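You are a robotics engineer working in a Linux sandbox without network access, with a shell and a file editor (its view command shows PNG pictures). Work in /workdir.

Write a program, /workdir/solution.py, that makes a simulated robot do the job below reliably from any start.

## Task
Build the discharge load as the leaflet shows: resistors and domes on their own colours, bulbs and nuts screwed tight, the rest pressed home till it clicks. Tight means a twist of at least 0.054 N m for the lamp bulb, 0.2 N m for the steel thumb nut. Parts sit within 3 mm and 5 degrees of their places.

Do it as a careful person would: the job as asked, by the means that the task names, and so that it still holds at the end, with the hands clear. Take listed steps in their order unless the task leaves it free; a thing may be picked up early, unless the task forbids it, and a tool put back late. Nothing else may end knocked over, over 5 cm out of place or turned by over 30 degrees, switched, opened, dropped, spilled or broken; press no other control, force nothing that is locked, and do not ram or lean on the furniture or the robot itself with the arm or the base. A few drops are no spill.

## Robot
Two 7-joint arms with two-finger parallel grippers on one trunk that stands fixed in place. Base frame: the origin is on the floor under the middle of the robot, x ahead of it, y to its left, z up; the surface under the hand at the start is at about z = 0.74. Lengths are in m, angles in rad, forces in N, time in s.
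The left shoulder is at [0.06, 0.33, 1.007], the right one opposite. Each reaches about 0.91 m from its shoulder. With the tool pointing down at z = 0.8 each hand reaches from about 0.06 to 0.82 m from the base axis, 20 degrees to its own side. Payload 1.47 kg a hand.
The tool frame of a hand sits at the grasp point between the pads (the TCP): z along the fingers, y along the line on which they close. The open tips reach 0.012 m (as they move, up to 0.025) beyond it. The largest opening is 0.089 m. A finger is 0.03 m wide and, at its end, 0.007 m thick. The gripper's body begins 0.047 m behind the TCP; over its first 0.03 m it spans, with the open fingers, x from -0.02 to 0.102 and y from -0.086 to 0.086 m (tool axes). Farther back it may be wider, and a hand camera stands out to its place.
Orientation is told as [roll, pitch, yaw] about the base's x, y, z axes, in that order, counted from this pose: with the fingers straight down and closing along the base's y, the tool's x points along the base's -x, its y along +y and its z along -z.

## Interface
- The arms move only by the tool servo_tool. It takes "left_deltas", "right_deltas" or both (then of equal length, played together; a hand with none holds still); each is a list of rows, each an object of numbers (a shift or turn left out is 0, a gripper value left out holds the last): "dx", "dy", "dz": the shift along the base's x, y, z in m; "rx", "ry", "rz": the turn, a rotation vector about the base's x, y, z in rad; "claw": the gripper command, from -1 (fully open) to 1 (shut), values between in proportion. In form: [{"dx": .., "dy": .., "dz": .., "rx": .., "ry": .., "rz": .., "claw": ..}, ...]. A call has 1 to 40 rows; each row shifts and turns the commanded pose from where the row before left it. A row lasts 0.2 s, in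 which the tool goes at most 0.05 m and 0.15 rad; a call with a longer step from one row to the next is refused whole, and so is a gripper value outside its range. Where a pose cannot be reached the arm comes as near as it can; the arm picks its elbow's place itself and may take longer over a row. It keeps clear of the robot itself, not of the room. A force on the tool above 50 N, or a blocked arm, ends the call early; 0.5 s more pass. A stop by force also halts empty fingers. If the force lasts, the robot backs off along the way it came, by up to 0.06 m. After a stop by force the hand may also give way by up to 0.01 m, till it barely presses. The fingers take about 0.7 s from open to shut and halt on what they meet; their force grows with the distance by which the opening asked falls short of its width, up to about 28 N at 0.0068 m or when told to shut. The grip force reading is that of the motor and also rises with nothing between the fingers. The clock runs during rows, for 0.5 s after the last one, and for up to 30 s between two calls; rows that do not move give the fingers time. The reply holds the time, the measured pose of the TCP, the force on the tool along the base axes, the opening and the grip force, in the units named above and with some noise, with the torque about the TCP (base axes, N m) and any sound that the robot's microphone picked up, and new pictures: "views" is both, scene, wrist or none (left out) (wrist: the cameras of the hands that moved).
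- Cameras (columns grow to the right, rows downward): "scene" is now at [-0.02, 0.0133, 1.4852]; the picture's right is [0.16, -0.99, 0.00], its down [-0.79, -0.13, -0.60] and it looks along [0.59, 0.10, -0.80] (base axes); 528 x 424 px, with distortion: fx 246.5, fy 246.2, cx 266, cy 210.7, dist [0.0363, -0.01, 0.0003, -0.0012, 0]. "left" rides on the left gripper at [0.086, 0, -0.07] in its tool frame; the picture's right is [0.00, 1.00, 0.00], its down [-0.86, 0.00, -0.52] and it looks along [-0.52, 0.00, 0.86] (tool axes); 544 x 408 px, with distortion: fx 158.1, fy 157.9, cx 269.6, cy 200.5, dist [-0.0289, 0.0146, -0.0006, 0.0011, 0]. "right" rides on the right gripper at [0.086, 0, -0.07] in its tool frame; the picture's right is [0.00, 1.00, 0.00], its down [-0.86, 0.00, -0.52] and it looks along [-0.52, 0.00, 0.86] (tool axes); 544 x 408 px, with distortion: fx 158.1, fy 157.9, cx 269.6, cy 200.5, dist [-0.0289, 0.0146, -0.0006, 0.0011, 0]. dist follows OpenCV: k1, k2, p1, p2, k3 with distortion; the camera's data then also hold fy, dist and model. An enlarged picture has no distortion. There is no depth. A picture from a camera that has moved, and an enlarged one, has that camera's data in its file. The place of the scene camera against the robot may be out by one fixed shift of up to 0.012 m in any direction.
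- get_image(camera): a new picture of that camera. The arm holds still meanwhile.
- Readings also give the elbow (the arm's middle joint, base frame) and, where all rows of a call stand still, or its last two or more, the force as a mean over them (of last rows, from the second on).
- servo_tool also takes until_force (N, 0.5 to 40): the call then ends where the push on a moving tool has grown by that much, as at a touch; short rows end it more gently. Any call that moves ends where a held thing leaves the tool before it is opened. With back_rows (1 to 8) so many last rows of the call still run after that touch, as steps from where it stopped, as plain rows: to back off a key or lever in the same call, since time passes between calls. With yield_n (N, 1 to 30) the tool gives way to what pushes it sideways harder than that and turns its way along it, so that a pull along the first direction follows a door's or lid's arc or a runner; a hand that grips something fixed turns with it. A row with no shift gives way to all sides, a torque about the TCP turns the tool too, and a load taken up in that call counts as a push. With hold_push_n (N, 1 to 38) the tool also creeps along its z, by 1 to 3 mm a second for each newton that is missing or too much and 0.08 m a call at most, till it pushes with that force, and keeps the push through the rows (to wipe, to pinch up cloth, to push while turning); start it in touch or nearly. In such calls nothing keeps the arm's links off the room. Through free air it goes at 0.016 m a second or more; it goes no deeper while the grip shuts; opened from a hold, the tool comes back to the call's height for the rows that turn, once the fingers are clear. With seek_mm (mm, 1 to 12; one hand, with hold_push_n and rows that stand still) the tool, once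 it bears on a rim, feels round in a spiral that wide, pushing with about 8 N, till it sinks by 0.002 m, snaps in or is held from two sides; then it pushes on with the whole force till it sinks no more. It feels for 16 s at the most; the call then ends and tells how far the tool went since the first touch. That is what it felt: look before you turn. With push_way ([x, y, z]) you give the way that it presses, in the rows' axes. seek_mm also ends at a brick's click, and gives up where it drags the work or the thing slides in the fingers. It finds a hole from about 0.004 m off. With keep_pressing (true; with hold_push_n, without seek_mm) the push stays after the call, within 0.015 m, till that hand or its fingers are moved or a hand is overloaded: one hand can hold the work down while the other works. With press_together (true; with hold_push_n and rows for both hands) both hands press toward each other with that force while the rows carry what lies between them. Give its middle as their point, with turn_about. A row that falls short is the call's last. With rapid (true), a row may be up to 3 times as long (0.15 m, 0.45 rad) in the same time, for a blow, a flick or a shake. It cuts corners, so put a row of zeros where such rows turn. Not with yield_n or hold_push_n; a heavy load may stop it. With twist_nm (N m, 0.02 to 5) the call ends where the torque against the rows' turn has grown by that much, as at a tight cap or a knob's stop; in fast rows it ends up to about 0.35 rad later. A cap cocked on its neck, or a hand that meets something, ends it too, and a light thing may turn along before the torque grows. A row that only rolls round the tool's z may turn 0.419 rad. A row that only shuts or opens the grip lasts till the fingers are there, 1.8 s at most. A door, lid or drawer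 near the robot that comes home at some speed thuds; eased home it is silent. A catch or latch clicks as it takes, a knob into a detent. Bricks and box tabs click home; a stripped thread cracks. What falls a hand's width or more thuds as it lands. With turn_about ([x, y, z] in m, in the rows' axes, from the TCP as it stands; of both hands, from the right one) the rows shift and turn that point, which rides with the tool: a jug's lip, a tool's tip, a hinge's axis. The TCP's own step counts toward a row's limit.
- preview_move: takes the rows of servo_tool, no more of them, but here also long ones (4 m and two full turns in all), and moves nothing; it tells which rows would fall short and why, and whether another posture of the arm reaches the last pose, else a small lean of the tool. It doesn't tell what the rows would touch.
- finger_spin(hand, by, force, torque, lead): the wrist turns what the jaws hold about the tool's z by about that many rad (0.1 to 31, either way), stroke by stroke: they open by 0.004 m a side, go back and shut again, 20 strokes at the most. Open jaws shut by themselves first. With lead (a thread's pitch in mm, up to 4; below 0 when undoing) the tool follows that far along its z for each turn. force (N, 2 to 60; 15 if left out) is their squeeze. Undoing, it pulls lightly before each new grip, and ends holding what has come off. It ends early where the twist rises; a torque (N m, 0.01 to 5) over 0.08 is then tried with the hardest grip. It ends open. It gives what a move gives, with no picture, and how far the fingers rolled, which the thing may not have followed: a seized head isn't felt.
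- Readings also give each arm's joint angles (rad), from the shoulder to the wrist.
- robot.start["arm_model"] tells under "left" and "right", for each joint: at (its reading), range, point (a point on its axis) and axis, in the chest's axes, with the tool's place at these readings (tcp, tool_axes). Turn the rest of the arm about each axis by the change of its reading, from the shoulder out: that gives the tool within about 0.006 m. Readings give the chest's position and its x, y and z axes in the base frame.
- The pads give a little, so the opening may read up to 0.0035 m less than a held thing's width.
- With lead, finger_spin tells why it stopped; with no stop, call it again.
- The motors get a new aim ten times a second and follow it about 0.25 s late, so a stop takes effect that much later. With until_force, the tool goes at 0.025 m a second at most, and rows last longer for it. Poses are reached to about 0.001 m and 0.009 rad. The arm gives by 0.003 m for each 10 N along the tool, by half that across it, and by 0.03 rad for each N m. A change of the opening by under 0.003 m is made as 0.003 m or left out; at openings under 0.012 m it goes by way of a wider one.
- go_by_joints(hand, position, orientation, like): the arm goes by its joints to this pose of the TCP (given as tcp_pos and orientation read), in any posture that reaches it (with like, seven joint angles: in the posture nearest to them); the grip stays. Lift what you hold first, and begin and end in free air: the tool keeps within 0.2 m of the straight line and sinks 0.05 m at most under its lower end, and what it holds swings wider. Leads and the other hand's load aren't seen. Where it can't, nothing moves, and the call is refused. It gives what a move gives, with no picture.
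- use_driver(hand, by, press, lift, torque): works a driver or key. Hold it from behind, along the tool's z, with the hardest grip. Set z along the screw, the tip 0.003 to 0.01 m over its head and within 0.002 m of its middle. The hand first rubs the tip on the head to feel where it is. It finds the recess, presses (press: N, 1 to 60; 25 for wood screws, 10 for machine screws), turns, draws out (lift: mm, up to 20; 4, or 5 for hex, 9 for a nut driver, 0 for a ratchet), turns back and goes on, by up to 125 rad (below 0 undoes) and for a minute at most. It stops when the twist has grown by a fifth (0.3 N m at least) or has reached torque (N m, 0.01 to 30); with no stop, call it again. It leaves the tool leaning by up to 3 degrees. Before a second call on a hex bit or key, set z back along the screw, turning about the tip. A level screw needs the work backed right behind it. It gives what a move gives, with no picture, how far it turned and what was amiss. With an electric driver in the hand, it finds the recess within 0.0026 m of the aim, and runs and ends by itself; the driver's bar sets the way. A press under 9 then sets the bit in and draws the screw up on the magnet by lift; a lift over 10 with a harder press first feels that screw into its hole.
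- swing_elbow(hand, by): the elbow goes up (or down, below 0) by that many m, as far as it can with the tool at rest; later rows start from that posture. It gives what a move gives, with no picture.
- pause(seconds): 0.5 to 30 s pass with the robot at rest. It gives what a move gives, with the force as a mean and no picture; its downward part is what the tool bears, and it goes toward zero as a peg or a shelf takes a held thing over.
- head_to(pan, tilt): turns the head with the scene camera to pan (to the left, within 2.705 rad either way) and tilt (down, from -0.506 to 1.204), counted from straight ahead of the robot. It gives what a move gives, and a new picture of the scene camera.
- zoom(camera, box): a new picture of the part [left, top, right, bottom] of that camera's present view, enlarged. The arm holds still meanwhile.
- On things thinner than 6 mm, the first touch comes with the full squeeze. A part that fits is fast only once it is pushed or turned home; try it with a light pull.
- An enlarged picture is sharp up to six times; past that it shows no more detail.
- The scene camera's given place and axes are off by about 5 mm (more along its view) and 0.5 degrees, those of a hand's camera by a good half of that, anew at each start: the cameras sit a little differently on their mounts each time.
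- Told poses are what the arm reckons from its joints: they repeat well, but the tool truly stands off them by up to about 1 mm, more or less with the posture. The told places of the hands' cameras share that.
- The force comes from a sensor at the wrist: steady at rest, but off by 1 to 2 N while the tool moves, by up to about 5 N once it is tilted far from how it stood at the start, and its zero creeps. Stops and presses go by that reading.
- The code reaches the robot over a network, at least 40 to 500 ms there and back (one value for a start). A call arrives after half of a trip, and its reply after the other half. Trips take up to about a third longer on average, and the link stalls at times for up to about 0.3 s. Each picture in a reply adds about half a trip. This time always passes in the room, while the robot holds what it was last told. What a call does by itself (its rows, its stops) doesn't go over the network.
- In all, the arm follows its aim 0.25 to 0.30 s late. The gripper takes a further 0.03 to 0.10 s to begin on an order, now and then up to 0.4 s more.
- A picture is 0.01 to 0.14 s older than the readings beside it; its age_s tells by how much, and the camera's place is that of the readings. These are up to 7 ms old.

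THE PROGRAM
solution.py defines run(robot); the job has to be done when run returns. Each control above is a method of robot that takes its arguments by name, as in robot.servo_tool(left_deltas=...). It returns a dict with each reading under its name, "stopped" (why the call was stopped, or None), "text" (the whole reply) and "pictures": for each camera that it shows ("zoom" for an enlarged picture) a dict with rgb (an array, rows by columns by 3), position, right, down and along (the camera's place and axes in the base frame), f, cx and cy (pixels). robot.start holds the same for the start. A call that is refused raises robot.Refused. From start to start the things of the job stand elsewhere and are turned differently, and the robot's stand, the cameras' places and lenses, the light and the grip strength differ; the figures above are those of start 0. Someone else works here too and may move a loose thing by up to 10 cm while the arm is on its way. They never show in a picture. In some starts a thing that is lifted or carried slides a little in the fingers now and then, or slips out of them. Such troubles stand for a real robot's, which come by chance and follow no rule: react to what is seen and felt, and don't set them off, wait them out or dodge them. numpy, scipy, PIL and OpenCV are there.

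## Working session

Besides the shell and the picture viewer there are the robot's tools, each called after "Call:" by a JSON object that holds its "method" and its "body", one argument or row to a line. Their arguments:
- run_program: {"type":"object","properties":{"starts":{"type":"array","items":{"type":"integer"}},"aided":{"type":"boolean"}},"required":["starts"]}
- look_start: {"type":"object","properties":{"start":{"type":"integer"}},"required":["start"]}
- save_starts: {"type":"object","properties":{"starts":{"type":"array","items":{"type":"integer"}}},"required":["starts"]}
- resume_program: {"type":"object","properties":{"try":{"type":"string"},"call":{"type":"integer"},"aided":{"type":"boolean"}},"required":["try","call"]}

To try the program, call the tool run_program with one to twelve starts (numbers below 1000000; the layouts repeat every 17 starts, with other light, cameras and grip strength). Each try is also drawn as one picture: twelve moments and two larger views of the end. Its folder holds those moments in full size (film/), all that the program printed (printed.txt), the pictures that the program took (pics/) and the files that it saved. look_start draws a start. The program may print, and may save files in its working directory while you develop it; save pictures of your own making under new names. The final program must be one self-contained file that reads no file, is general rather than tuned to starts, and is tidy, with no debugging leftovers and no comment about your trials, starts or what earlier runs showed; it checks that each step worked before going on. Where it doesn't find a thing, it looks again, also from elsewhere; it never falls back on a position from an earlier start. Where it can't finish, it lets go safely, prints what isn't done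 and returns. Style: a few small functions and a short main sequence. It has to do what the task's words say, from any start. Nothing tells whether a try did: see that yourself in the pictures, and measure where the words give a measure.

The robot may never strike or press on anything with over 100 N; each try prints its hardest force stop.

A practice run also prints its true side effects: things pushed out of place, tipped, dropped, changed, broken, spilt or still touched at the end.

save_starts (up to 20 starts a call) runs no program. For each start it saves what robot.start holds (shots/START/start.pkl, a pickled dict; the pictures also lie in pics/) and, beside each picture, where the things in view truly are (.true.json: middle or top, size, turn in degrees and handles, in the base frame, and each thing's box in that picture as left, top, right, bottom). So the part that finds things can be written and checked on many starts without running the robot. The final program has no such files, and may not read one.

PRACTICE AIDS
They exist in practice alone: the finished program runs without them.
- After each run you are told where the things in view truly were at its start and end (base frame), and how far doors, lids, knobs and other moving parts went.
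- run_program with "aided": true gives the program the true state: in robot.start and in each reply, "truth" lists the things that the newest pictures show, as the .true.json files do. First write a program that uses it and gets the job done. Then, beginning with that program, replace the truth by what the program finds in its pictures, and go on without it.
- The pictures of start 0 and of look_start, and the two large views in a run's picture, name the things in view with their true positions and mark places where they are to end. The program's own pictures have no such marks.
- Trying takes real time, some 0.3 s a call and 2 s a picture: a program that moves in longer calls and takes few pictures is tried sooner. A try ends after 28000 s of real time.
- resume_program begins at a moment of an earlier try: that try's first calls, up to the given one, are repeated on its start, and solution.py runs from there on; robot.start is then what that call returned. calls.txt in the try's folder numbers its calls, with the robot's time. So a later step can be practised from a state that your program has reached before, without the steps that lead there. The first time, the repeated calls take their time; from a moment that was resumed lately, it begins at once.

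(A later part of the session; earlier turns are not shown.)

```bash
cd /workdir && cat src/a_geometry.py src/b_arm.py src/c_shapes.py src/d_hand.py
```

```text
import collections
import functools
import itertools

import cv2
import numpy as np
from scipy.optimize import least_squares
from scipy.spatial import ConvexHull
from scipy.spatial.transform import Rotation

MM = 0.001
DEG = np.pi / 180
TABLE = 0.74
X, Y, Z = np.eye(3)
DOWN = np.diag([-1.0, 1.0, -1.0, 1.0])


# ---------------------------------------------------------------- poses (4 x 4 matrices)

def shift(x=0.0, y=0.0, z=0.0):
    pose = np.eye(4)
    pose[:3, 3] = x, y, z
    return pose


def turn(vector):
    pose = np.eye(4)
    pose[:3, :3] = cv2.Rodrigues(np.asarray(vector, float))[0]
    return pose


def inverse(pose):
    return np.linalg.inv(pose)


def apply(pose, points):
    return np.asarray(points) @ pose[:3, :3].T + pose[:3, 3]


def unit(vectors):
    return vectors / (np.linalg.norm(vectors, axis=-1, keepdims=True) + 1e-12)


def turn_between(first, second):
    return Rotation.from_matrix(second[:3, :3] @ first[:3, :3].T).as_rotvec()


def angle(first, second):
    return np.arccos(np.clip(unit(first) @ unit(second), -1, 1))


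def apart(first, second, lever=0.01):
    """How far two poses are from each other, with their turn counted at about this lever."""
    return np.linalg.norm((first - second) * (lever, lever, lever, 1))


def swung(pose, yaw):
    """The pose turned about the upright through its own place."""
    return nudged(pose, (0, 0, 0, 0, 0, yaw))


def at_height(pose, other):
    """The pose raised or lowered to the height of the other."""
    return shift(z=(other - pose)[2, 3]) @ pose


def nudged(pose, values):
    """The pose shifted by the first three values and turned in its place by the next three."""
    return shift(*(pose[:3, 3] + values[:3])) @ turn(values[3:6]) @ shift(*-pose[:3, 3]) @ pose


def first(pair):
    return pair[0]


# ---------------------------------------------------------------- arm kinematics

class Arm:
    """Joint angles for poses, and where the links are. The link sizes come from the robot's own arm model."""

    def __init__(self, model, chest):
        self.axes, self.points = unit(np.array(model["axis"])), np.array(model["point"]) + chest
        self.tool = shift(*(model["tcp"] + chest))
        self.tool[:3, :3] = Rotation.from_matrix(np.transpose(model["tool_axes"])).as_matrix()
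        self.limits = np.array(model["range"])
        upright = self.frames(-np.array([model["at"]]))[0]
        self.axes = np.round([frame[:3, :3] @ axis for frame, axis in zip(upright, self.axes)])
        self.points = np.array([apply(frame, point) for frame, point in zip(upright, self.points)])
        self.tool = upright[6] @ self.tool
        self.shoulder = self.points[1]

    def frames(self, postures):
        """How each link has moved from the posture with all joints at zero."""
        moved, frames = np.eye(4), []
        for axis, point, angles in zip(self.axes, self.points, np.transpose(postures)):
            joint = np.tile(np.eye(4), (len(angles), 1, 1))
            joint[:, :3, :3] = Rotation.from_rotvec(np.outer(angles, axis)).as_matrix()
            joint[:, :3, 3] = point - joint[:, :3, :3] @ point
            moved = moved @ joint
            frames.append(moved)
        return np.stack(frames, 1)

    def postures(self, pose, margin=0.06):
        """The postures that reach a pose, found in closed form for a sweep of the last joint."""
        last = np.arange(self.limits[6, 0] + margin, self.limits[6, 1] - margin, 0.03)
        hand = pose @ inverse(self.tool) @ self.frames(np.outer(-last, np.eye(7)[6]))[:, 6]
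        reach = hand[:, :3, :3] @ self.points[5] + hand[:, :3, 3] - self.shoulder
        upper, lower = self.points[3] - self.shoulder, self.points[5] - self.points[3]
        with np.errstate(invalid="ignore"):
            bend = np.arccos((np.sum(reach ** 2, 1) - upper @ upper - lower @ lower)
                             / (2 * np.linalg.norm(upper) * np.linalg.norm(lower)))
            elbow = bend + np.arctan2(upper[0], upper[2]) - np.arctan2(lower[0], lower[2])
            slope = np.arctan2(upper[0] + lower[0] * np.cos(elbow) + lower[2] * np.sin(elbow),
                               upper[2] - lower[0] * np.sin(elbow) + lower[2] * np.cos(elbow))
            line, pitch_axis, lean = unit(reach), hand[:, :3, 1], (elbow - slope)[:, None]
            along = np.sum(line * pitch_axis, 1, keepdims=True)
            across = unit(pitch_axis - along * line)
            share = -along / np.sqrt(1 - along ** 2) / np.tan(lean)
            rest = np.sqrt(1 - share ** 2) * np.cross(across, line)
        found = []
        for inward in (share * across + rest, share * across - rest):
            hinge = np.cross(line, inward)
            forearm = line * np.cos(lean) + inward * np.sin(lean)
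            upper_arm = line * np.cos(slope)[:, None] - inward * np.sin(slope)[:, None]
            for side in (1, -1):
                swivel = side * unit(np.cross(Z, upper_arm))
                chain = [Y, Z, swivel, upper_arm, hinge, forearm, pitch_axis, hand[:, :3, 2]]
                angles = [np.arctan2(np.sum(np.cross(a, b) * axis, 1), np.sum(a * b, 1))
                          for a, axis, b in zip(chain, chain[1:], chain[2:])]
                found.append(np.column_stack([np.transpose(angles) * self.axes[:6].sum(1), last]))
        found = np.concatenate(found)
        return found[np.all((found >= self.limits[:, 0] + margin) & (found <= self.limits[:, 1] - margin), 1)]


# ---------------------------------------------------------------- shapes made of convex solids

def box(colour, size, heights, at=(0, 0), corner=0.0):
    """An upright box; sizes in mm."""
    sweep = np.linspace(0, np.pi / 2, 5 if corner else 1)
    arc = np.array(size) / 2 - corner + corner * np.column_stack([np.cos(sweep), np.sin(sweep)])
    return colour, np.array([(at[0] + sx * x, at[1] + sy * y, z)
                             for x, y in arc for sx in (-1, 1) for sy in (-1, 1) for z in heights])


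def bevelled(colour, size, heights, bevel):
    """An upright box with all its edges taken off."""
    (length, width), (low, high) = size, heights
    return colour, np.vstack([box(colour, (length - 2 * x, width - 2 * y), (low + z, high - z))[1]
                              for x, y, z in bevel * (1 - np.eye(3))])


def lathe(colour, profile, at=(0, 0), sides=28):
    """An upright round solid from (radius, height) pairs in mm."""
    sweep = np.arange(sides) * 2 * np.pi / sides
    return colour, np.array([(at[0] + r * np.cos(a), at[1] + r * np.sin(a), z) for r, z in profile for a in sweep])


def rod(colour, radius, heights, at=(0, 0), sides=28):
    return lathe(colour, [(radius, z) for z in heights], at, sides)


def along_y(solid):
    return solid[0], solid[1][:, [0, 2, 1]]


def flat(height):
    """The heights of a mark or a hole drawn on a face."""
    return height - 0.02, height + 0.02


def thinned(rows, most):
    return rows[np.linspace(0, len(rows) - 1, most).astype(int)] if len(rows) > most else rows


class Shape:
    """Coloured convex solids, with points sampled on their faces and edges. A later solid covers an earlier one.

    What lies less than `relief` mm under a face still shows.
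    """

    def __init__(self, solids, step=1.5, relief=0.1):
        self.relief = np.float32(relief * MM)
        self.colours = [colour for colour, _ in solids]
        self.hulls = [ConvexHull(points * MM) for _, points in solids]
        planes = [np.unique(hull.equations.round(7), axis=0) for hull in self.hulls]
        self.planes = np.concatenate(planes).astype(np.float32)
        self.firsts = np.cumsum([0] + [len(p) for p in planes[:-1]])
        self.corners = np.concatenate([hull.points for hull in self.hulls])
        self.radius = np.linalg.norm(self.corners, axis=1).max()
        self.edges = self.exposed([self.edge_samples(hull, step * MM) for hull in self.hulls])
        self.faces = self.exposed([self.face_samples(hull, 1.5 * step * MM) for hull in self.hulls], covered=True)
        self.colour = self.colours[0]
        self.thickness, self.girth, _ = np.sort(np.ptp(self.corners, axis=0))
        self.mean_section = ConvexHull(self.corners).area / 4

    @staticmethod
    def edge_samples(hull, step):
        """Rows of point, direction and the normals of the two faces that meet there."""
        rows = []
        for face, (corners, others) in enumerate(zip(hull.simplices, hull.neighbors)):
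            for k, other in enumerate(others):
                first, second = hull.equations[[face, other], :3]
                a, b = hull.points[np.delete(corners, k)]
                length = np.linalg.norm(b - a)
                if other > face and first @ second < 0.9999 and length > 0.3 * MM:
                    count = int(np.ceil(length / step))
                    rows += [[*(a + (b - a) * (i + 0.5) / count), *(b - a) / length, *first, *second]
                             for i in range(count)]
        return np.array(rows)

    @staticmethod
    def face_samples(hull, step):
        """Rows of point and normal, evenly spread."""
        a, b, c = hull.points[hull.simplices].transpose(1, 0, 2)
        areas = np.cumsum(np.linalg.norm(np.cross(b - a, c - a), axis=1)) / 2
        face = np.searchsorted(areas, np.arange(0, areas[-1], step ** 2))
        u, v = np.sort(np.outer(np.arange(len(face)) + 1, [0.75488, 0.56984]) % 1).T[..., None]
        return np.hstack([a[face] * u + b[face] * (v - u) + c[face] * (1 - v), hull.equations[face, :3]])

    def exposed(self, samples, covered=False):
        """The samples that lie inside no other solid, each with the number of its solid in the last column."""
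        kept = []
        for number, rows in enumerate(samples):
            depth = self.distances(rows[:, :3])
            hidden = (depth < -self.relief).any(1) | (covered & (depth[:, number + 1:] < 0.05 * MM).any(1))
            kept.append(np.column_stack([rows, np.full(len(rows), number)])[~hidden])
        return np.concatenate(kept)

    def distances(self, points):
        """How far each point is outside each solid, at least; below zero inside."""
        beyond = np.float32(points) @ self.planes[:, :3].T + self.planes[:, 3]
        return np.maximum.reduceat(beyond, self.firsts, axis=1)

    def hides(self, points, eye):
        """Which points the shape hides from the eye."""
        beyond = np.float32(points) @ self.planes[:, :3].T + (self.planes[:, 3] + self.relief)
        rate = np.float32(eye - points) @ self.planes[:, :3].T
        with np.errstate(divide="ignore", invalid="ignore"):
            crossing = -beyond / rate
        enters = np.maximum.reduceat(np.where(rate < 0, crossing, 0), self.firsts, axis=1)
        leaves = np.minimum.reduceat(np.where(rate >= 0, crossing, 1), self.firsts, axis=1)
        return (enters < leaves).any(1)

    def outline(self, eye, most=3000):
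        """The samples of the edges that show from the eye: silhouettes and sharp creases."""
        sight = eye - self.edges[:, :3]
        first, second = (np.sum(self.edges[:, k:k + 3] * sight, 1) > 0 for k in (6, 9))
        sharp = np.sum(self.edges[:, 6:9] * self.edges[:, 9:12], 1) < 0.3
        edges = thinned(self.edges[(first != second) | (first & sharp)], most)
        return edges[~self.hides(edges[:, :3], eye)]

    def surface(self, eye, most):
        """The samples of the faces that show from the eye, thinned out where they are seen at a slant."""
        facing = np.sum(self.faces[:, 3:6] * unit(eye - self.faces[:, :3]), 1)
        faces = thinned(self.faces[facing > 0.1 + 0.9 * (np.arange(len(facing)) * 0.618 % 1)], most)
        return faces[~self.hides(faces[:, :3], eye)]


# ---------------------------------------------------------------- the hand's shape, in mm along the tool's axes

WIDEST = 0.089


def tip_reach(width):
    """How far the finger tips are beyond the TCP; the fingers swing on links 55 mm long."""
    return np.sqrt(0.055 ** 2 - (width / 2 - 0.009) ** 2) - 0.030


def slab(*sections):
    """A solid through rectangles, each given as (x from, x to, y from, y to, z)."""
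    return "black", np.array([(x, y, z) for *xs, y0, y1, z in sections for x in xs for y in (y0, y1)], float)


def finger_solids(width, side):
    y, z = side * width / MM / 2, tip_reach(width) / MM
    return [slab((-15, 15, y, y + side * 7, z), (-15, 15, y, y + side * 7, z - 40)),
            slab((-15, 15, y + side * 5, y + side * 12, z - 12), (-15, 15, y + side * 5, y + side * 12, z - 40)),
            slab((-15, 15, y + side * 5, y + side * 17, z - 41), (-15, 15, side * 13, side * 27, -72)),
            slab((-8, 8, y + side * 8, y + side * 14, z - 38), (-8, 8, y + side * 14, y + side * 33, z - 57),
                 (-8, 8, side * 30, y + side * 44, z - 73), (-8, 8, side * 30, side * 50, -95))]


def hand_solids(width):
    return [*finger_solids(width, -1), *finger_solids(width, 1),
            slab((-20, 20, -46, 46, -47), (-32, 32, -52, 52, -95), (-38, 38, -44, 44, -150)),
            slab((-60, -30, -17, 17, -88), (-60, -30, -17, 17, -126)),
            slab((30, 42, -6, 6, -130), (84, 96, -6, 6, -86)),
            slab((95, 99, -14, 14, -63), (74, 112, -14, 14, -77), (74, 112, -14, 14, -88), (86, 90, -14, 14, -102)),
            rod("white", 40, (-185, -150), sides=12)]


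@functools.cache
def hand_shape(millimetres):
    return Shape(hand_solids(millimetres * MM), step=4)
```

```bash
cd /workdir && cat src/d_kit.py src/d_things.py
```

```text
# ---------------------------------------------------------------- the kit, in mm; each part stands as it is fitted

PAIR = (-1, 1)
CORNERS = list(itertools.product(PAIR, PAIR))


def cartridge(colour, radius, length, cap):
    body = rod(colour, radius - 0.3, (1 - length / 2, length / 2 - 1))
    caps = [rod("steel", radius, (s * (length / 2 - cap), s * length / 2)) for s in PAIR]
    return Shape([along_y(solid) for solid in (body, *caps)])


def dome(colour):
    return Shape([lathe(colour, [(18.4, -29), (17.9, 26.6), (14.5, 29)]), rod("shade", 16.2, flat(-29))])


def clips(colour, at, span, gap, stop, heights):
    """The two clips and end stops that hold a cartridge."""
    foot, floor, top, stop_top = heights
    x, y = at
    return [*[box(colour, (1.4, 8), (foot, top), (x + s * (gap / 2 + 0.7), y + t * span / 2)) for s, t in CORNERS],
            *[box(colour, (gap, 8), (foot, floor), (x, y + s * span / 2)) for s in PAIR],
            *[box(colour, (8, 1.4), (foot, stop_top), (x, y + s * stop)) for s in PAIR]]


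def relay_socket(colour, heights, x, y):
    return [box(colour, (32, 34), heights, (x, y)), *[box(None, (2, 24), flat(heights[1]), (x + s * 8, y)) for s in PAIR]]


def plug_socket(colour, heights, x, y):
    return [box(colour, (16, 38), heights, (x, y), 3),
            *[rod(None, 2.25, flat(heights[1]), (x, y + s * 9.5), 12) for s in PAIR]]


def lamp_socket(colour, at):
    return [rod(colour, 20, (22, 28), at), rod("white", 15, (28, 36.4), at), rod("white", 10.9, (36.4, 43.2), at),
            rod(None, 7.3, flat(43.2), at)]


BOARD = Shape([
    box("grey", (149, 369), (0, 22)),
    *[box("steel", (22, 23), (0, 3), (s * 85.5, t * 150)) for s, t in CORNERS],
    *[rod("steel", 4.5, (3, 5.5), (s * 86, t * 150), 12) for s, t in CORNERS],
    *[box(colour, (19, 12), (6, 16), (84, y)) for colour, y in (("red", 40), ("black", 10))],
    *[box(colour, (22, 52), flat(22), (x, 85.1)) for colour, x in (("green", 34), ("brown", 0), ("blue", -34))],
    *[solid for x in (34, 0, -34) for solid in clips("brass", (x, 85.1), 88, 21, 52.2, (22, 29.8, 41, 38.7))],
    *[rod("steel", 7, (22, 67), (0, y), 6) for y in (13, 157.2)],
    *[rod("steel", 3, (67, 86), (0, y), 12) for y in (13, 157.2)],
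    *lamp_socket("red", (44, -42)), *lamp_socket("green", (44, -98)), *relay_socket("white", (22, 35), 44, -156),
    *plug_socket("black", (22, 39.2), -12, -150), *plug_socket("black", (22, 39.2), -50, -150),
    box("black", (51, 60), (22, 29), (-34, -62)),
    *[solid for x in (-19, -49) for solid in clips("brass", (x, -62), 39, 17, 27.6, (29, 33, 42, 36.5))],
], step=2.5)
PLINTH = Shape([box("grey", (147, 367), (0, 21))], step=20)
SMALL_RACK = Shape([
    box("wood", (124, 124), (0, 7.6)),
    *[solid for x in (-42, 0, 42) for solid in clips("wood", (x, 0), 92, 19.5, 52.2, (7.6, 12, 22, 22))],
], step=2.5)
LARGE_RACK = Shape([
    box("wood", (136, 210), (0, 7.6)),
    *[solid for x in (-25, 25) for solid in clips("wood", (x, 68.5), 42, 15.6, 28.3, (7.6, 12, 20, 19))],
    *[solid for x in (-31, 31) for solid in (rod("wood", 12, (7.6, 20.5), (x, 0)), rod(None, 7.3, flat(20.5), (x, 0)))],
    *relay_socket("wood", (7.6, 20.5), 44, -68.3),
    *plug_socket("wood", (7.6, 24.5), -6, -68.3), *plug_socket("wood", (7.6, 24.5), -48, -68.3),
], step=2.5)
STAND = Shape([box("wood", (72, 110), (0, 5)), *[box("wood", (72, 7.5), (5, 16), (0, s * 46)) for s in PAIR],
               *[box("wood", (18, 7.5), (16, 22), (s * 27, t * 46)) for s, t in CORNERS]], step=2.5)
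LEAFLET = Shape([("white", np.array([(x, s * 215, z) for x, z in ((-29, -50), (123, 214), (136, -50)) for s in PAIR]))],
                step=6)
FUSE = cartridge("white", 7.05, 50.6, 9.7)
BULB = Shape([lathe("white", [(6.7, -7.5), (11, 1), (11, 17.5), (9.9, 22), (7, 25), (2.5, 26.4)]),
              lathe("steel", [(2.5, -25), (6.6, -22.3), (6.6, -7.5)])], step=1.2)
PLUG = Shape([bevelled("yellow", (13, 32), (-4, 20), 1.1),
              *[rod("steel", 1.9, (-19.8, -4), (0, s * 9.5), 12) for s in PAIR]], step=1.2)
RELAY = Shape([bevelled("black", (28, 28), (-8.5, 20.5), 0.7), box("steel", (4, 22), flat(20.5)),
               *[box("brass", (0.8, 4.6), (-20.4, -8.5), (s * 8, t * 8)) for s, t in CORNERS]], step=1.2)
NUT = Shape([rod("steel", 12.3, (-2.5, 6.5)), rod("steel", 6, (-6.5, -2.5)),
             *[rod("shade", 3.2, flat(s * 6.5), sides=12) for s in PAIR]], step=1.2)
COVER = Shape([box("sky", (57.2, 66.1), (-16, 16)), box(None, (52.2, 61.2), flat(-16))], step=2)
FAN = Shape([box("black", (60, 60), (-12.5, 12.5), corner=3), rod("white", 9.6, flat(5))], step=2, relief=8)
GUARD = Shape([lathe("white", [(29.5, -2), (29.5, 7), (28.5, 8)]), rod(None, 27, (-8, -2)),
               *[rod("grey", radius, flat(8)) for radius in (25, 21.1, 18.9, 16.1, 13.9, 11.1, 8.9)],
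               rod("white", 6, flat(8))])
BRIDGE = Shape([
    box("orange", (68, 68), (-5.5, -1.2)), *[box("orange", (30, 50), (-5.5, -1.2), (0, s * 59)) for s in PAIR],
    rod(None, 26, flat(-1.2)), *[rod(None, 3.7, flat(-1.2), (0, s * 72), 12) for s in PAIR],
    *[box("orange", size, (-1.2, 5.3), (s * x, t * y)) for s, t in CORNERS
      for size, x, y in (((3.4, 11), 32.3, 24.6), ((11, 3.4), 24.6, 32.3))],
], step=2)


# ---------------------------------------------------------------- the things on the table

UPRIGHT, UPSIDE_DOWN, ON_STAND = np.eye(4), turn(Y * np.pi), shift(z=0.016)
ON_FACE, ON_SIDE, TIPPING = turn(Y * np.pi / 2), turn(X * np.pi / 2), turn(Y * np.pi / 3)
ROUND = 24


class Thing:
    """A thing with its pose (None while it is lost). It looks the same `fold` times in a turn about its axis."""

    def __init__(self, name, shape, fold=1, ways=(UPRIGHT,), axis=Z):
        self.name, self.shape, self.fold, self.ways, self.axis = name, shape, fold, ways, axis
        self.pose, self.fixed, self.score, self.false_leads = None, False, 0.0, []

    def trust(self, pose):
        """What a sighting in this place is worth, after the close looks there that did not bear one out."""
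        return 0.6 ** sum(np.linalg.norm((pose - lead)[:2, 3]) < 0.025 for lead in self.false_leads)

    def resting(self, way):
        return shift(z=TABLE - np.min(self.shape.corners @ way[2, :3])) @ way

    def rests(self, step=10):
        """The different poses in which it may lie on the table, over the origin."""
        for way in self.ways:
            period = 180 if self.axis is Y else 360 / self.fold if abs(way[2, 2]) > 0.9 else 360
            yield from (swung(self.resting(way), yaw * DEG) for yaw in np.arange(-period / 2, period / 2, step))

    def tumbles(self):
        """The thing turned every way about the origin."""
        for tilt in np.arange(0, 91 if self.axis is Y else 181, 22.5) * DEG:
            yaws = np.linspace(0, 360, int(1 + (36 if self.fold == ROUND else 18) * np.sin(tilt)), endpoint=False)
            for yaw, roll in itertools.product(yaws, np.arange(0, 360 / self.fold, 22.5)):
                yield (turn(Z * yaw * DEG) @ turn(Y * tilt) @ turn(Z * roll * DEG)
                       @ turn(np.cross(self.axis, Z) * np.pi / 2))

    def levelled(self, pose):
        """The nearest pose in which it lies flat on the table."""
        up = pose[2, :3]
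        if self.fold == ROUND:
            level = self.axis * np.sign(up @ self.axis) if abs(up @ self.axis) > 0.7 else up * (1 - self.axis)
        else:
            level = up * (np.abs(up) == np.abs(up).max())
        way = shift(*-pose[:3, 3]) @ pose @ turn(unit(np.cross(level, up)) * angle(level, up))
        return shift(*pose[:2, 3]) @ self.resting(way)

    def lookalikes(self, pose):
        """This pose, and the one that only a close look tells from it."""
        return pose, pose @ (turn(Z * np.pi / 2) if self.shape is RELAY else UPSIDE_DOWN)

    def alike(self, pose):
        """All the poses that cannot be told from this one; a round thing on its side gets one with a level axis."""
        if self.fold == ROUND and abs(pose[2, :3] @ self.axis) < 0.8:
            up, side = pose[2, :3], np.cross(self.axis, X)
            pose = pose @ turn(self.axis * np.arctan2(up @ side, up @ X))
        poses = [pose @ turn(self.axis * 2 * np.pi * k / self.fold) for k in range(self.fold)]
        return poses + [pose @ turn(Z * np.pi) for pose in poses if self.axis is Y]


class Part(Thing):
    """A thing to be fitted: its seat on the board, how far over the seat it enters (mm), and where it can be pinched.

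    It is either screwed in, or pressed home with the finger tips `spread` mm apart. When it lies upside down, it is
    turned over by setting it down in the `halfway` pose.
    """

    def __init__(self, name, seat, entry, pinches, *looks, thread=None, spread=0, halfway=ON_FACE):
        super().__init__(name, *looks)
        self.seat, self.entry = shift(*np.multiply(seat, MM)), entry * MM
        self.pinches, self.thread, self.spread, self.halfway = pinches, thread, spread * MM, halfway
        self.moves, self.misses, self.aims = 0, 0, itertools.cycle((0, 1.7, -1.7, 0, 3.2, -3.2))
        self.found, self.placed, self.clicked = None, False, False


GAP = 3 * MM
Pinch = collections.namedtuple("Pinch", "frame width patch gap")
Thread = collections.namedtuple("Thread", "pitch tight")


def pinch(axis, width, size, at=(0, 0, 0)):
    """Jaws closing along an axis of a part, on two patches of this size around this place (mm)."""
    frame = shift(*np.multiply(at, MM)) @ turn(np.cross(Y, axis) * np.pi / 2)
    patch = [(u * size[0], 0, v * size[1]) for u in np.linspace(-0.5, 0.5, 15) for v in np.linspace(-0.5, 0.5, 15)]
    return Pinch(frame, width * MM, np.unique(patch, axis=0) * MM, GAP)


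def endwise(width, size):
    return [pinch(Z, width, size), pinch(-Z, width, size)]


def leaflet_steps():
    """The parts, grouped into the leaflet's steps."""
    resistors = [Part(f"{colour} resistor", (x, 85.1, 39), 11.4, [pinch(X, 18, (96, 0))],
                      cartridge(colour, 8.9, 100, 12.9), ROUND, [UPRIGHT], Y)
                 for colour, x in (("green", 34), ("brown", 0), ("blue", -34))]
    bulbs = [Part("bulb", (44, y, 54), 15,
                  [pinch(Y, 22, (0, 17), 9.5 * Z), pinch(Y, 13.5, (0, 12), -16 * Z), *endwise(52, (3, 3))],
                  BULB, ROUND, [ON_FACE], thread=Thread(2.8, 0.054)) for y in (-42, -98)]
    fuses = [Part("fuse", (x, -62, 40.2), 11.4, [pinch(X, 14.1, (48, 0)), pinch(Y, 51, (9, 9))], FUSE, ROUND, [UPRIGHT], Y)
             for x in (-19, -49)]
    relay = Part("relay", (44, -156, 43.5), 12, [pinch(axis, 28, (26, 27), 6 * Z) for axis in (X, Y)] + endwise(41, (2, 2)),
                 RELAY, 2, [ON_FACE, ON_SIDE], spread=13)
    plugs = [Part("link plug", (x, -150, 43.2), 16.5,
                  [pinch(Y, 32, (11, 22), 8 * Z), pinch(X, 12.6, (30, 22), 8 * Z), *endwise(40, (3, 3))],
                  PLUG, 2, [ON_FACE], spread=14) for x in (-12, -50)]
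    domes = [Part(f"{colour} dome", (44, y, 57), 52, [pinch(Y, 36.8, (0, 50)), *endwise(58, (3, 3))],
                  dome(colour), ROUND, [UPRIGHT, ON_FACE], spread=18) for colour, y in (("red", -42), ("green", -98))]
    cover = Part("fuse cover", (-34, -62, 38.3), 26, [pinch(X, 57.5, (62, 30)), pinch(Y, 67, (54, 30))],
                 COVER, 2, spread=38)
    bridge = Part("fan bridge", (0, 85.1, 73.2), 19,
                  [pinch(X, 68, (60, 4), -3.4 * Z), *[pinch(X, 30, (40, 4), (0, s * 59, -3.4)) for s in PAIR],
                   *[pinch(Y, 68, (12, 9), (s * 26, 0, 0)) for s in PAIR]],
                  BRIDGE, 2, [UPRIGHT, ON_STAND], spread=50, halfway=TIPPING)
    nuts = [Part("thumb nut", (0, y, 78.3), 15, [pinch(Y, 24.6, (0, 9), 2 * Z)], NUT, ROUND, thread=Thread(1.0, 0.2))
            for y in (13, 157.2)]
    fan = Part("fan", (0, 85.1, 84.5), 7, [pinch(Y, 60, (52, 24))], FAN, 4, spread=47)
    guard = Part("fan guard", (0, 85.1, 99.3), 5, [pinch(Y, 59, (0, 9), 3 * Z)], GUARD, ROUND, spread=41, halfway=TIPPING)
    return [resistors, bulbs + fuses, [relay, *plugs], [*domes, cover], [bridge], nuts, [fan], [guard]]
```

```bash
cd /workdir && cat src/e_view.py src/f_find.py src/g_terrain.py src/h_hand.py
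```

```text
# ---------------------------------------------------------------- pictures and edge fitting

MAT = np.float32([129, 150, 117])


def is_mat(rgb):
    red, green, blue = np.moveaxis(np.float32(rgb), -1, 0)
    return (green > 1.06 * red) & (green < 1.4 * red) & (green > 1.05 * blue) & (green > 40)


class View:
    """An undistorted picture with the pose of its camera."""

    def __init__(self, rgb, pose, focal, centre):
        self.rgb = cv2.GaussianBlur(np.float32(rgb), (0, 0), 0.8)
        self.pose, self.focal, self.centre = pose, focal, np.array(centre)
        self.size = np.array(self.rgb.shape[1::-1])
        red, green, blue = np.moveaxis(self.rgb * MAT[1] / MAT, 2, 0)
        self.tones = np.dstack([(red + green + blue) / 6, 1.5 * (red - green), blue - green])
        self.open = np.ones(self.rgb.shape[:2], np.uint8)
        self.screens = []

    @property
    def eye(self):
        return self.pose[:3, 3]

    def project(self, points):
        local = (points - self.eye) @ self.pose[:3, :3]
        return self.centre + self.focal * local[..., :2] / np.maximum(local[..., 2:], 1e-3)

    def on_level(self, pixels, height):
        """The points at this height that show at the pixels."""
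        rays = (np.asarray(pixels) - self.centre) / self.focal @ self.pose[:3, :2].T + self.pose[:3, 2]
        return self.eye + rays * (height - self.eye[2]) / np.minimum(rays[..., 2:], -1e-3)

    def covered(self, corners, border):
        """The pixels that a convex solid covers, with a border of this width."""
        polygon = cv2.convexHull(np.int32(self.project(corners)))
        inside = cv2.fillConvexPoly(np.zeros_like(self.open), polygon, 1)
        return cv2.polylines(inside, [polygon], True, 1, border).view(bool)

    def blank(self, corners, border):
        self.open[self.covered(corners, border)] = 0

    def holds(self, points):
        """Which points lie in the open part of the picture."""
        pixels = self.project(points)
        inside = np.all((pixels > 3) & (pixels < self.size - 4), axis=1)
        inside[inside] = self.open[tuple(np.int64(pixels[inside]).T[::-1])]
        return inside

    def frames(self, shape, pose, screens):
        return self.shows(apply(pose, thinned(shape.faces[:, :3], 200)), more=screens).mean() > 0.7

    def shows(self, points, own=None, more=()):
        """Which points lie in the picture and behind none of the screens (shapes with their poses) but their own."""
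        shown = self.holds(points)
        for shape, pose in (*self.screens, *more):
            if shape is not own and shown.any():
                back = inverse(pose)
                shown[shown] = ~shape.hides(apply(back, points[shown]), apply(back, self.eye))
        return shown

    def outline(self, shape, pose, most=3000):
        """The visible edge points in the shape's own frame, with the edges' normals in the picture."""
        edges = shape.outline(apply(inverse(pose), self.eye), most)
        edges = edges[self.shows(apply(pose, edges[:, :3]), shape)]
        way = self.project(apply(pose, edges[:, :3] + edges[:, 3:6] * 1e-4)) - self.project(apply(pose, edges[:, :3]))
        return edges[:, :3], unit(way)[:, ::-1] * (1, -1)

    def find_edges(self, pixels, normals, reach):
        """How far along each normal the nearest clear edge is, and how clear it is (0 to 1)."""
        steps = np.arange(-np.ceil(reach) - 2, np.ceil(reach) + 3)
        line = pixels[:, None] + steps[:, None] * normals[:, None]
        aside = normals[:, None, ::-1] * (1, -1)
        before, tones, after = (sample(self.tones, line + k * aside) for k in (-1.5, 0, 1.5))
        tones = (before + tones + after) / 3
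        across = np.linalg.norm(tones[:, 2:] - tones[:, :-2], axis=2) / 2
        lengthwise = np.linalg.norm(after - before, axis=2)[:, 2:-2] / 3
        low, middle, high = across[:, :-2], across[:, 1:-1], across[:, 2:]
        contrast = np.maximum(middle - 1.5 * lengthwise, 0) / (0.6 + 0.02 * tones[:, 2:-2, 0])
        clear = (middle >= low) * (middle > high) * contrast ** 2 / (1 + contrast ** 2)
        best = np.arange(len(pixels)), np.argmax(clear * contrast ** 0.3 / (1 + (steps[2:-2] / reach) ** 2), axis=1)
        between = (high - low)[best] / np.maximum(2 * (2 * middle - low - high)[best], 1e-6)
        return steps[2:-2][best[1]] + np.clip(between, -0.5, 0.5), clear[best]


def camera_pose(picture):
    pose = shift(*picture["position"])
    pose[:3, :3] = Rotation.from_matrix(np.transpose([picture[axis] for axis in ("right", "down", "along")])).as_matrix()
    return pose


def view_of(picture, pose):
    """The picture as a view, with its colours scaled so that the mat always looks the same."""
    rgb = picture["rgb"]
    mat = rgb[::4, ::4][is_mat(rgb[::4, ::4])]
    gain = MAT / np.percentile(mat, 70, axis=0) if len(mat) > 400 else 1
    return View(rgb * gain, pose, picture["f"], (picture["cx"], picture["cy"]))


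def lens_of(picture):
    return picture["f"], np.array([picture["cx"], picture["cy"]]), np.array(picture["rgb"].shape[1::-1])


def enlarged(robot, camera, lens, aim, correction):
    """A new, enlarged view. The aim gives its middle (right, down) and half its height, all at unit distance."""
    focal, centre, size = lens
    half = size / 2 * np.clip(2 * aim[2] * focal / size[1], 1 / 6, 0.9)
    middle = np.clip(centre + np.multiply(focal, aim[:2]), half + 1, size - half - 1)
    picture = robot.zoom(camera=camera, box=np.r_[middle - half, middle + half].tolist())["pictures"]["zoom"]
    return view_of(picture, camera_pose(picture) @ correction)


def sample(image, pixels):
    pixels = np.float32(pixels)
    return cv2.remap(image, pixels[..., 0], pixels[..., 1], cv2.INTER_LINEAR, borderMode=cv2.BORDER_REPLICATE)


def nudge(values):
    """The small motion given by three shifts and three turns."""
    return shift(*values[:3]) @ turn(values[3:6])


def fit_edges(sightings, spread, reaches=(4, 3, 2, 1.2, 0.8, 0.6)):
    """Find the values that lay outlines on the edges in the pictures.

    sightings(values) lists (view, shape, pose); spread is how far from zero each value may be; reaches is how far
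    edges are sought in each round, in mm. Returns the values and the share of each outline that lies on an edge.
    """
    spread = np.asarray(spread, float)
    values = np.zeros(len(spread))
    for reach in reaches:
        varied = [sightings((values + 1e-3 * step) * spread) for step in np.eye(len(spread))]
        slopes, gaps, weights, shares = [np.zeros((0, len(spread)))], [[]], [[]], []
        for k, (view, shape, pose) in enumerate(sightings(values * spread)):
            points, normals = view.outline(shape, pose)
            if len(points) < 8:
                shares.append(0.0)
                continue
            pixels = view.project(apply(pose, points))
            scale = view.focal * MM / np.linalg.norm(apply(pose, points.mean(0)) - view.eye)
            width = max(reach * scale, 2.0)
            gap, clear = view.find_edges(pixels, normals, width)
            moves = np.array([view.project(apply(other[k][2], points)) - pixels for other in varied])
            slopes.append(np.sum(moves * normals, 2).T * 1e3 / width)
            gaps.append(gap / width)
            weights.append(clear)
            shares.append(np.mean(clear * np.exp(-(gap / max(0.6 * scale, 1.2)) ** 2)))
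        slopes, gaps, weights = np.concatenate(slopes), np.concatenate(gaps), np.concatenate(weights)
        change = np.zeros(len(spread))
        for tolerance in (0.8, 0.5, 0.35, 0.35):
            trust = weights / (1 + ((gaps - slopes @ change) / tolerance) ** 2) ** 2
            change = np.linalg.solve(slopes.T * trust @ slopes + np.eye(len(spread)), slopes.T @ (trust * gaps) - values)
        values = values + change
    return values * spread, np.array(shares)


def fit_pose(views, shape, pose, spread, reaches):
    """The pose nearby that fits the views best, and the share of its outlines that lies on edges."""
    values, shares = fit_edges(lambda values: [(view, shape, nudged(pose, values)) for view in views], spread, reaches)
    return nudged(pose, values), shares.prod() ** (1 / len(views))


# ---------------------------------------------------------------- finding things by colour and outline

# For each colour: how it looks beside the mat, and the spread of log(red / green) and of log(blue / green).
PALETTE = {
    "mat": (MAT, 0.05, 0.08), "grey": ((170, 163, 145), 0.05, 0.06), "white": ((205, 194, 170), 0.05, 0.07),
    "steel": ((125, 122, 100), 0.09, 0.1), "black": ((20, 20, 16), 0.12, 0.12), "shade": ((45, 40, 33), 0.6, 0.4),
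    "red": ((164, 23, 11), 0.4, 0.2), "green": ((40, 112, 44), 0.3, 0.25), "brown": ((122, 66, 37), 0.17, 0.15),
    "blue": ((56, 84, 136), 0.17, 0.15), "sky": ((80, 125, 165), 0.1, 0.09), "yellow": ((205, 168, 18), 0.07, 0.45),
    "orange": ((223, 110, 22), 0.09, 0.25), "wood": ((170, 120, 65), 0.08, 0.15), "brass": ((160, 115, 30), 0.1, 0.35),
}
DIRECTIONS = 8


def overhead(views, low, high, pixel):
    """The pictures of one camera joined into one that looks straight down at a part of the table."""
    eye = views[0].eye
    xs, ys = np.meshgrid(np.arange(high[0], low[0], -pixel), np.arange(high[1], low[1], -pixel), indexing="ij")
    ground = np.dstack([xs, ys, np.full(xs.shape, TABLE)])
    total, weights = MAT * 1e-6, 1e-6
    for view in views:
        pixels = view.project(ground)
        weight = np.clip(np.minimum(pixels, view.size - 1 - pixels).min(2), 0, 30) * sample(view.open, pixels)
        total, weights = total + weight[..., None] * sample(view.rgb, pixels), weights + weight[..., None]
    joined = View(total / weights, shift(*eye) @ turn(Z * np.pi / 2) @ DOWN, (eye[2] - TABLE) / pixel,
                  (high - eye[:2])[::-1] / pixel)
    joined.open = np.uint8(weights[..., 0] > 1)
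    return joined


def colour_features(rgb):
    red, green, blue = np.log(np.moveaxis(np.float32(rgb), -1, 0) + 8)
    return red - green, blue - green, np.maximum(np.maximum(red, green), blue)


def directions(normals):
    return np.int64(np.round(np.arctan2(normals[:, 1], normals[:, 0]) / np.pi * DIRECTIONS)) % DIRECTIONS


class Survey:
    """A view from above, sorted into edges and colours, in which things are rated and sought."""

    def __init__(self, view):
        self.view, self.pixel = view, (view.eye[2] - TABLE) / view.focal
        right, down = (cv2.Sobel(view.tones, cv2.CV_32F, k, 1 - k, scale=1 / 8) for k in (1, 0))
        slopes = np.float32([np.linalg.norm(right * np.cos(a) + down * np.sin(a), axis=2)
                             for a in np.float32(np.arange(DIRECTIONS) * np.pi / DIRECTIONS)])
        contrast = np.maximum(slopes - 1.5 * np.roll(slopes, DIRECTIONS // 2, 0), 0) / (0.6 + 0.02 * view.tones[..., 0])
        self.edges = np.array([cv2.dilate(c ** 2 / (1 + c ** 2), np.ones((3, 3))) for c in contrast])
        features, self.likeness = colour_features(view.rgb), {}
        for name, (rgb, red_spread, blue_spread) in PALETTE.items():
            red, blue, light = (seen - known for seen, known in zip(features, colour_features(rgb)))
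            light = light / np.where((light < 0) | (name in ("steel", "black")), np.float32(0.6), np.float32(0.3))
            self.likeness[name] = (1 + ((red / red_spread) ** 2 + (blue / blue_spread) ** 2 + light ** 2) / 8) ** -4
        self.explained = self.likeness["mat"] + 0.04

    def wipe(self, shape, pose):
        """Discount the edges that this thing accounts for."""
        points, normals = self.view.outline(shape, pose)
        for (column, row), way in zip(np.int64(self.view.project(apply(pose, points)) + 0.5), directions(normals)):
            self.edges[(way + np.arange(-1, 2)) % DIRECTIONS, row - 3:row + 4, column - 3:column + 4] *= 0.6

    def explain(self, shape, pose, weight=6):
        """Discount the colours that this thing accounts for."""
        for colour, hull in zip(shape.colours, shape.hulls):
            if colour:
                inside = self.view.covered(apply(pose, hull.points), 5)
                self.explained[inside] += weight * self.likeness[colour][inside]

    def rate(self, shape, pose, reach=0.0, stride=1):
        """The best match (0 to 1) of the shape within reach of the pose, and the pose that gives it."""
        view = self.view
        pixel = (pose[:3, 3] - view.eye) @ view.pose[:3, 2] / view.focal
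        points, normals = view.outline(shape, pose, 200)
        faces = shape.surface(apply(inverse(pose), view.eye), 200)
        faces = faces[view.shows(apply(pose, faces[:, :3]), shape)]
        if min(len(points), len(faces)) < 12:
            return 0.0, pose
        steps = np.arange(-(count := int(reach / pixel / stride)), count + 1) * stride
        moves = np.add.outer(steps * view.size[0], steps).reshape(-1, 1)

        def places(rows):
            return moves + np.int64(np.round(view.project(apply(pose, rows[:, :3])))) @ (1, view.size[0])

        edges = self.edges.take(places(points) + directions(normals) * self.explained.size, mode="clip").mean(1)
        colours, total, weights = np.array(shape.colours)[faces[:, -1].astype(int)], 0, 1e-6
        for colour in set(colours) - {None}:
            pixels = places(faces[colours == colour])
            likeness, weight = self.likeness[colour].take(pixels, mode="clip"), pixels.shape[1] ** 0.7
            total += weight * np.mean(likeness / (likeness + self.explained.take(pixels, mode="clip")), axis=1)
            weights += weight
        area = cv2.contourArea(cv2.convexHull(np.float32(view.project(apply(pose, points))))) * pixel ** 2
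        scores = total / weights * (0.1 + 0.9 * edges ** 2) * min(1, area / (0.8 * shape.mean_section))
        down, right = divmod(scores.argmax(), len(steps))
        return scores.max(), shift(*view.pose[:3, :2] @ steps[[right, down]] * pixel) @ pose

    def seeds(self, colour, size, count):
        """The pixels around which most of this colour is not yet accounted for."""
        evidence = self.likeness[colour] / (self.likeness[colour] + self.explained) * self.view.open
        width = max(3, int(size / self.pixel / 3))
        density = cv2.blur(cv2.blur(evidence[::3, ::3] ** 2, (width, width)), (width // 2 + 1, width // 2 + 1))
        for _ in range(count):
            _, peak, _, place = cv2.minMaxLoc(density)
            if peak > 0.12:
                cv2.circle(density, place, width, 0, -1)
                yield 3 * np.array(place)

    def settle(self, shape, pose):
        """The best match close to a rough pose, and the pose that gives it."""
        reach = 5 * MM + 0.06 * shape.radius
        pose = max((self.rate(shape, swung(pose, k * DEG), reach, 2) for k in (0, -2, 2, -4, 4, -6, 6)), key=first)[1]
        tilt = 0.002 / shape.radius
        fitted = fit_pose([self.view], shape, pose, (4 * MM, 4 * MM, 0, tilt, tilt, 6 * DEG), (4, 3, 2, 1))[0]
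        return max(self.rate(shape, pose, MM), self.rate(shape, fitted), key=first)

    def seek(self, thing, ground, anyhow=False):
        """The best matches of the thing, each with its pose: on the ground at rest, or else turned any way."""
        shape, view, found = thing.shape, self.view, []
        for pixel in self.seeds(shape.colour, shape.girth, 6 if anyhow else 10):
            sight = view.on_level(pixel, TABLE + np.arange(110, 0, -4)[:, None] * MM)
            places = sight[list({np.argmax(ground.clearance(sight, margin) < shape.thickness / 2 + 4 * MM)
                                 for margin in (0, 12 * anyhow)})]
            if anyhow:
                poses = [shift(*place) @ way for place in places for way in thing.tumbles()]
            else:
                lift = ground.under(places[0], 0) - TABLE
                poses = [shift(*view.on_level(pixel, rest[2, 3] + lift)[:2], lift) @ rest for rest in thing.rests()]
            rough = [self.rate(shape, pose, 0.5 * shape.radius + 3 * MM, 2 + int(shape.radius / self.pixel / 50))
                     for pose in poses]
            found += [self.settle(shape, pose) for score, pose in sorted(rough, key=first)[-6 if anyhow else -2:]
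                      if score > 0.08]
        return found


# ---------------------------------------------------------------- what stands in the way

class Terrain:
    """The heights of the things on the table, on a grid of 1 mm."""

    LOW, CELLS = np.array([-0.1, -0.85]), np.array([1250, 1750])

    def __init__(self, things, solids=None):
        self.heights, self.widened = np.full(self.CELLS, TABLE, np.float32), {}
        for thing in (thing for thing in things if thing.pose is not None):
            for hull in thing.shape.hulls[:solids]:
                self.add(apply(thing.pose, hull.points), np.unique(hull.equations.round(7), axis=0) @ inverse(thing.pose))

    def cells(self, points):
        return np.clip(np.int64((points[..., :2] - self.LOW) / MM + 0.5), 0, self.CELLS - 1)

    def add(self, corners, planes):
        area = tuple(map(slice, self.cells(corners.min(0)), self.cells(corners.max(0)) + 1))
        inside = 0.5 * MM - (np.moveaxis(np.mgrid[area], 0, 2) * MM + self.LOW) @ planes[:, :2].T - planes[:, 3]
        upward = planes[:, 2] > -1e-6
        top = (inside[..., upward] / (planes[upward, 2] + 2e-6)).min(2)
        bottom = (inside[..., ~upward] / planes[~upward, 2]).max(2)
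        self.heights[area] = np.maximum(self.heights[area], np.where(top > bottom, top, 0))

    def under(self, points, margin):
        """The greatest height within this many mm of each point."""
        if margin not in self.widened:
            brush = cv2.getStructuringElement(cv2.MORPH_ELLIPSE if margin < 9 else cv2.MORPH_RECT, [2 * margin + 1] * 2)
            self.widened[margin] = cv2.dilate(self.heights, brush)
        return self.widened[margin].take(self.cells(points) @ (self.CELLS[1], 1))

    def clearance(self, points, margin):
        return points[..., 2] - self.under(points, margin)


# ---------------------------------------------------------------- one arm with its hand and camera

class Trouble(Exception):
    """A step did not go as it should."""


# Balls that cover the arm: the link that each rides on, and its place from the shoulder with all joints at zero.
LINKS = [2, 2, 2, 3, 3, 4, 4, 5, 5]
BALLS = np.array([(0, 0, 170), (52, 60, 293), (52, -60, 293), (-15, 0, 376), (-25, 0, 466), (-25, 0, 556), (-25, 0, 636),
                  (-101, 0, 626), (-101, 0, 686)]) * MM


class Hand:
    def __init__(self, robot, name):
        self.robot, self.name = robot, name
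        self.aim, self.correction = np.eye(4), np.eye(4)
        self.load = self.hold = None
        self.held_width, self.clicked = 0.0, False
        self.set_lift(0.0)
        self.note(robot.start)
        picture = robot.get_image(camera=name)["pictures"][name]
        self.lens, self.mount = lens_of(picture), inverse(self.pose) @ camera_pose(picture)

    def set_lift(self, lift):
        """Allow for the hand standing this much higher than its arm tells."""
        self.lift = Z * lift
        self.arm = Arm(self.robot.start["arm_model"][self.name], self.robot.start["chest position"] + self.lift)

    def note(self, reply):
        position, orientation, self.posture, self.force, self.torque, self.width = (
            np.array(reply[f"{self.name}_{key}"], float)
            for key in ("tcp_pos", "orientation", "joint angles", "ft_force", "torque", "width"))
        self.pose = shift(*position + self.lift) @ turn(Rotation.from_euler("xyz", orientation).as_rotvec()) @ DOWN
        self.clicked = "snap" in reply.get("heard", "") or self.clicked and "pop" not in reply.get("heard", "")
        if apart(self.aim, self.pose, 0.1) > 3 * MM:
            self.aim = self.pose
        if self.load and self.width < self.held_width - 4 * MM:
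            self.load = None
            raise Trouble("it slipped from the fingers")
        return reply

    def rest(self):
        return self.note(self.robot.pause(seconds=0.5))

    def play(self, rows, **options):
        return self.note(self.robot.servo_tool(**{f"{self.name}_deltas": rows}, **options))

    def glide(self, *goals, step=0.005, **options):
        """Go straight from pose to pose."""
        legs = [np.r_[(b - a)[:3, 3], turn_between(a, b)] for a, b in zip([self.aim, *goals], goals)]
        counts = np.array([max(np.linalg.norm(leg[:3]) / step, np.linalg.norm(leg[3:]) / 0.1) for leg in legs])
        counts = np.int64(counts * min(1, (40 - len(legs)) / (counts.sum() + 1e-6))) + 1
        self.aim = goals[-1]
        return self.play([dict(zip(("dx", "dy", "dz", "rx", "ry", "rz"), (leg / count).tolist()))
                          for leg, count in zip(legs, counts) for _ in range(count)], **options)

    def grip(self, width):
        return self.play([{"claw": float(np.clip(1 - 2 * width / WIDEST, -1, 1))}])

    def swing(self, posture, stride=0.9):
        """Go to a posture by the joints, in stretches short enough to keep to the straight way between them."""
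        count = int(np.abs(posture - self.posture)[:6].max() / stride) + 1
        for stop in np.linspace(self.posture, posture, count + 1)[1:]:
            pose = self.arm.frames([stop])[0, 6] @ self.arm.tool
            try:
                reply = self.robot.go_by_joints(
                    hand=self.name, position=(pose[:3, 3] - self.lift).tolist(), like=stop.tolist(),
                    orientation=Rotation.from_matrix((pose @ DOWN)[:3, :3]).as_euler("xyz").tolist())
                self.aim = pose
                if self.note(reply)["stopped"]:
                    raise Trouble(reply["stopped"])
            except self.robot.Refused:
                if stride < 0.2:
                    raise
                self.swing(stop, stride / 3)

    def balls(self, frames):
        links = frames[:, LINKS, :3]
        return np.einsum("pbij,bj->pbi", links[..., :3], BALLS + self.arm.shoulder) + links[..., 3]

    def skin(self):
        """Points on the hand and on its load, in the tool's frame."""
        points = thinned(hand_shape(round(self.width / MM)).edges[:, :3], 400)
        return np.vstack([points, apply(self.hold, thinned(self.load.shape.edges[:, :3], 150))]) if self.load else points

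    def look(self, point, radius):
        """An enlarged view of a point's surroundings, with the hand itself blanked out."""
        self.rest()
        x, y, depth = apply(inverse(self.pose @ self.mount @ self.correction), point)
        view = enlarged(self.robot, self.name, self.lens, np.array([x, y, radius]) / max(depth, 0.02), self.correction)
        view.pose = shift(*self.lift) @ view.pose
        for _, corners in hand_solids(self.width)[:9]:
            view.blank(apply(self.pose, corners * MM), 1 + int(view.focal * 0.012))
        return view
```

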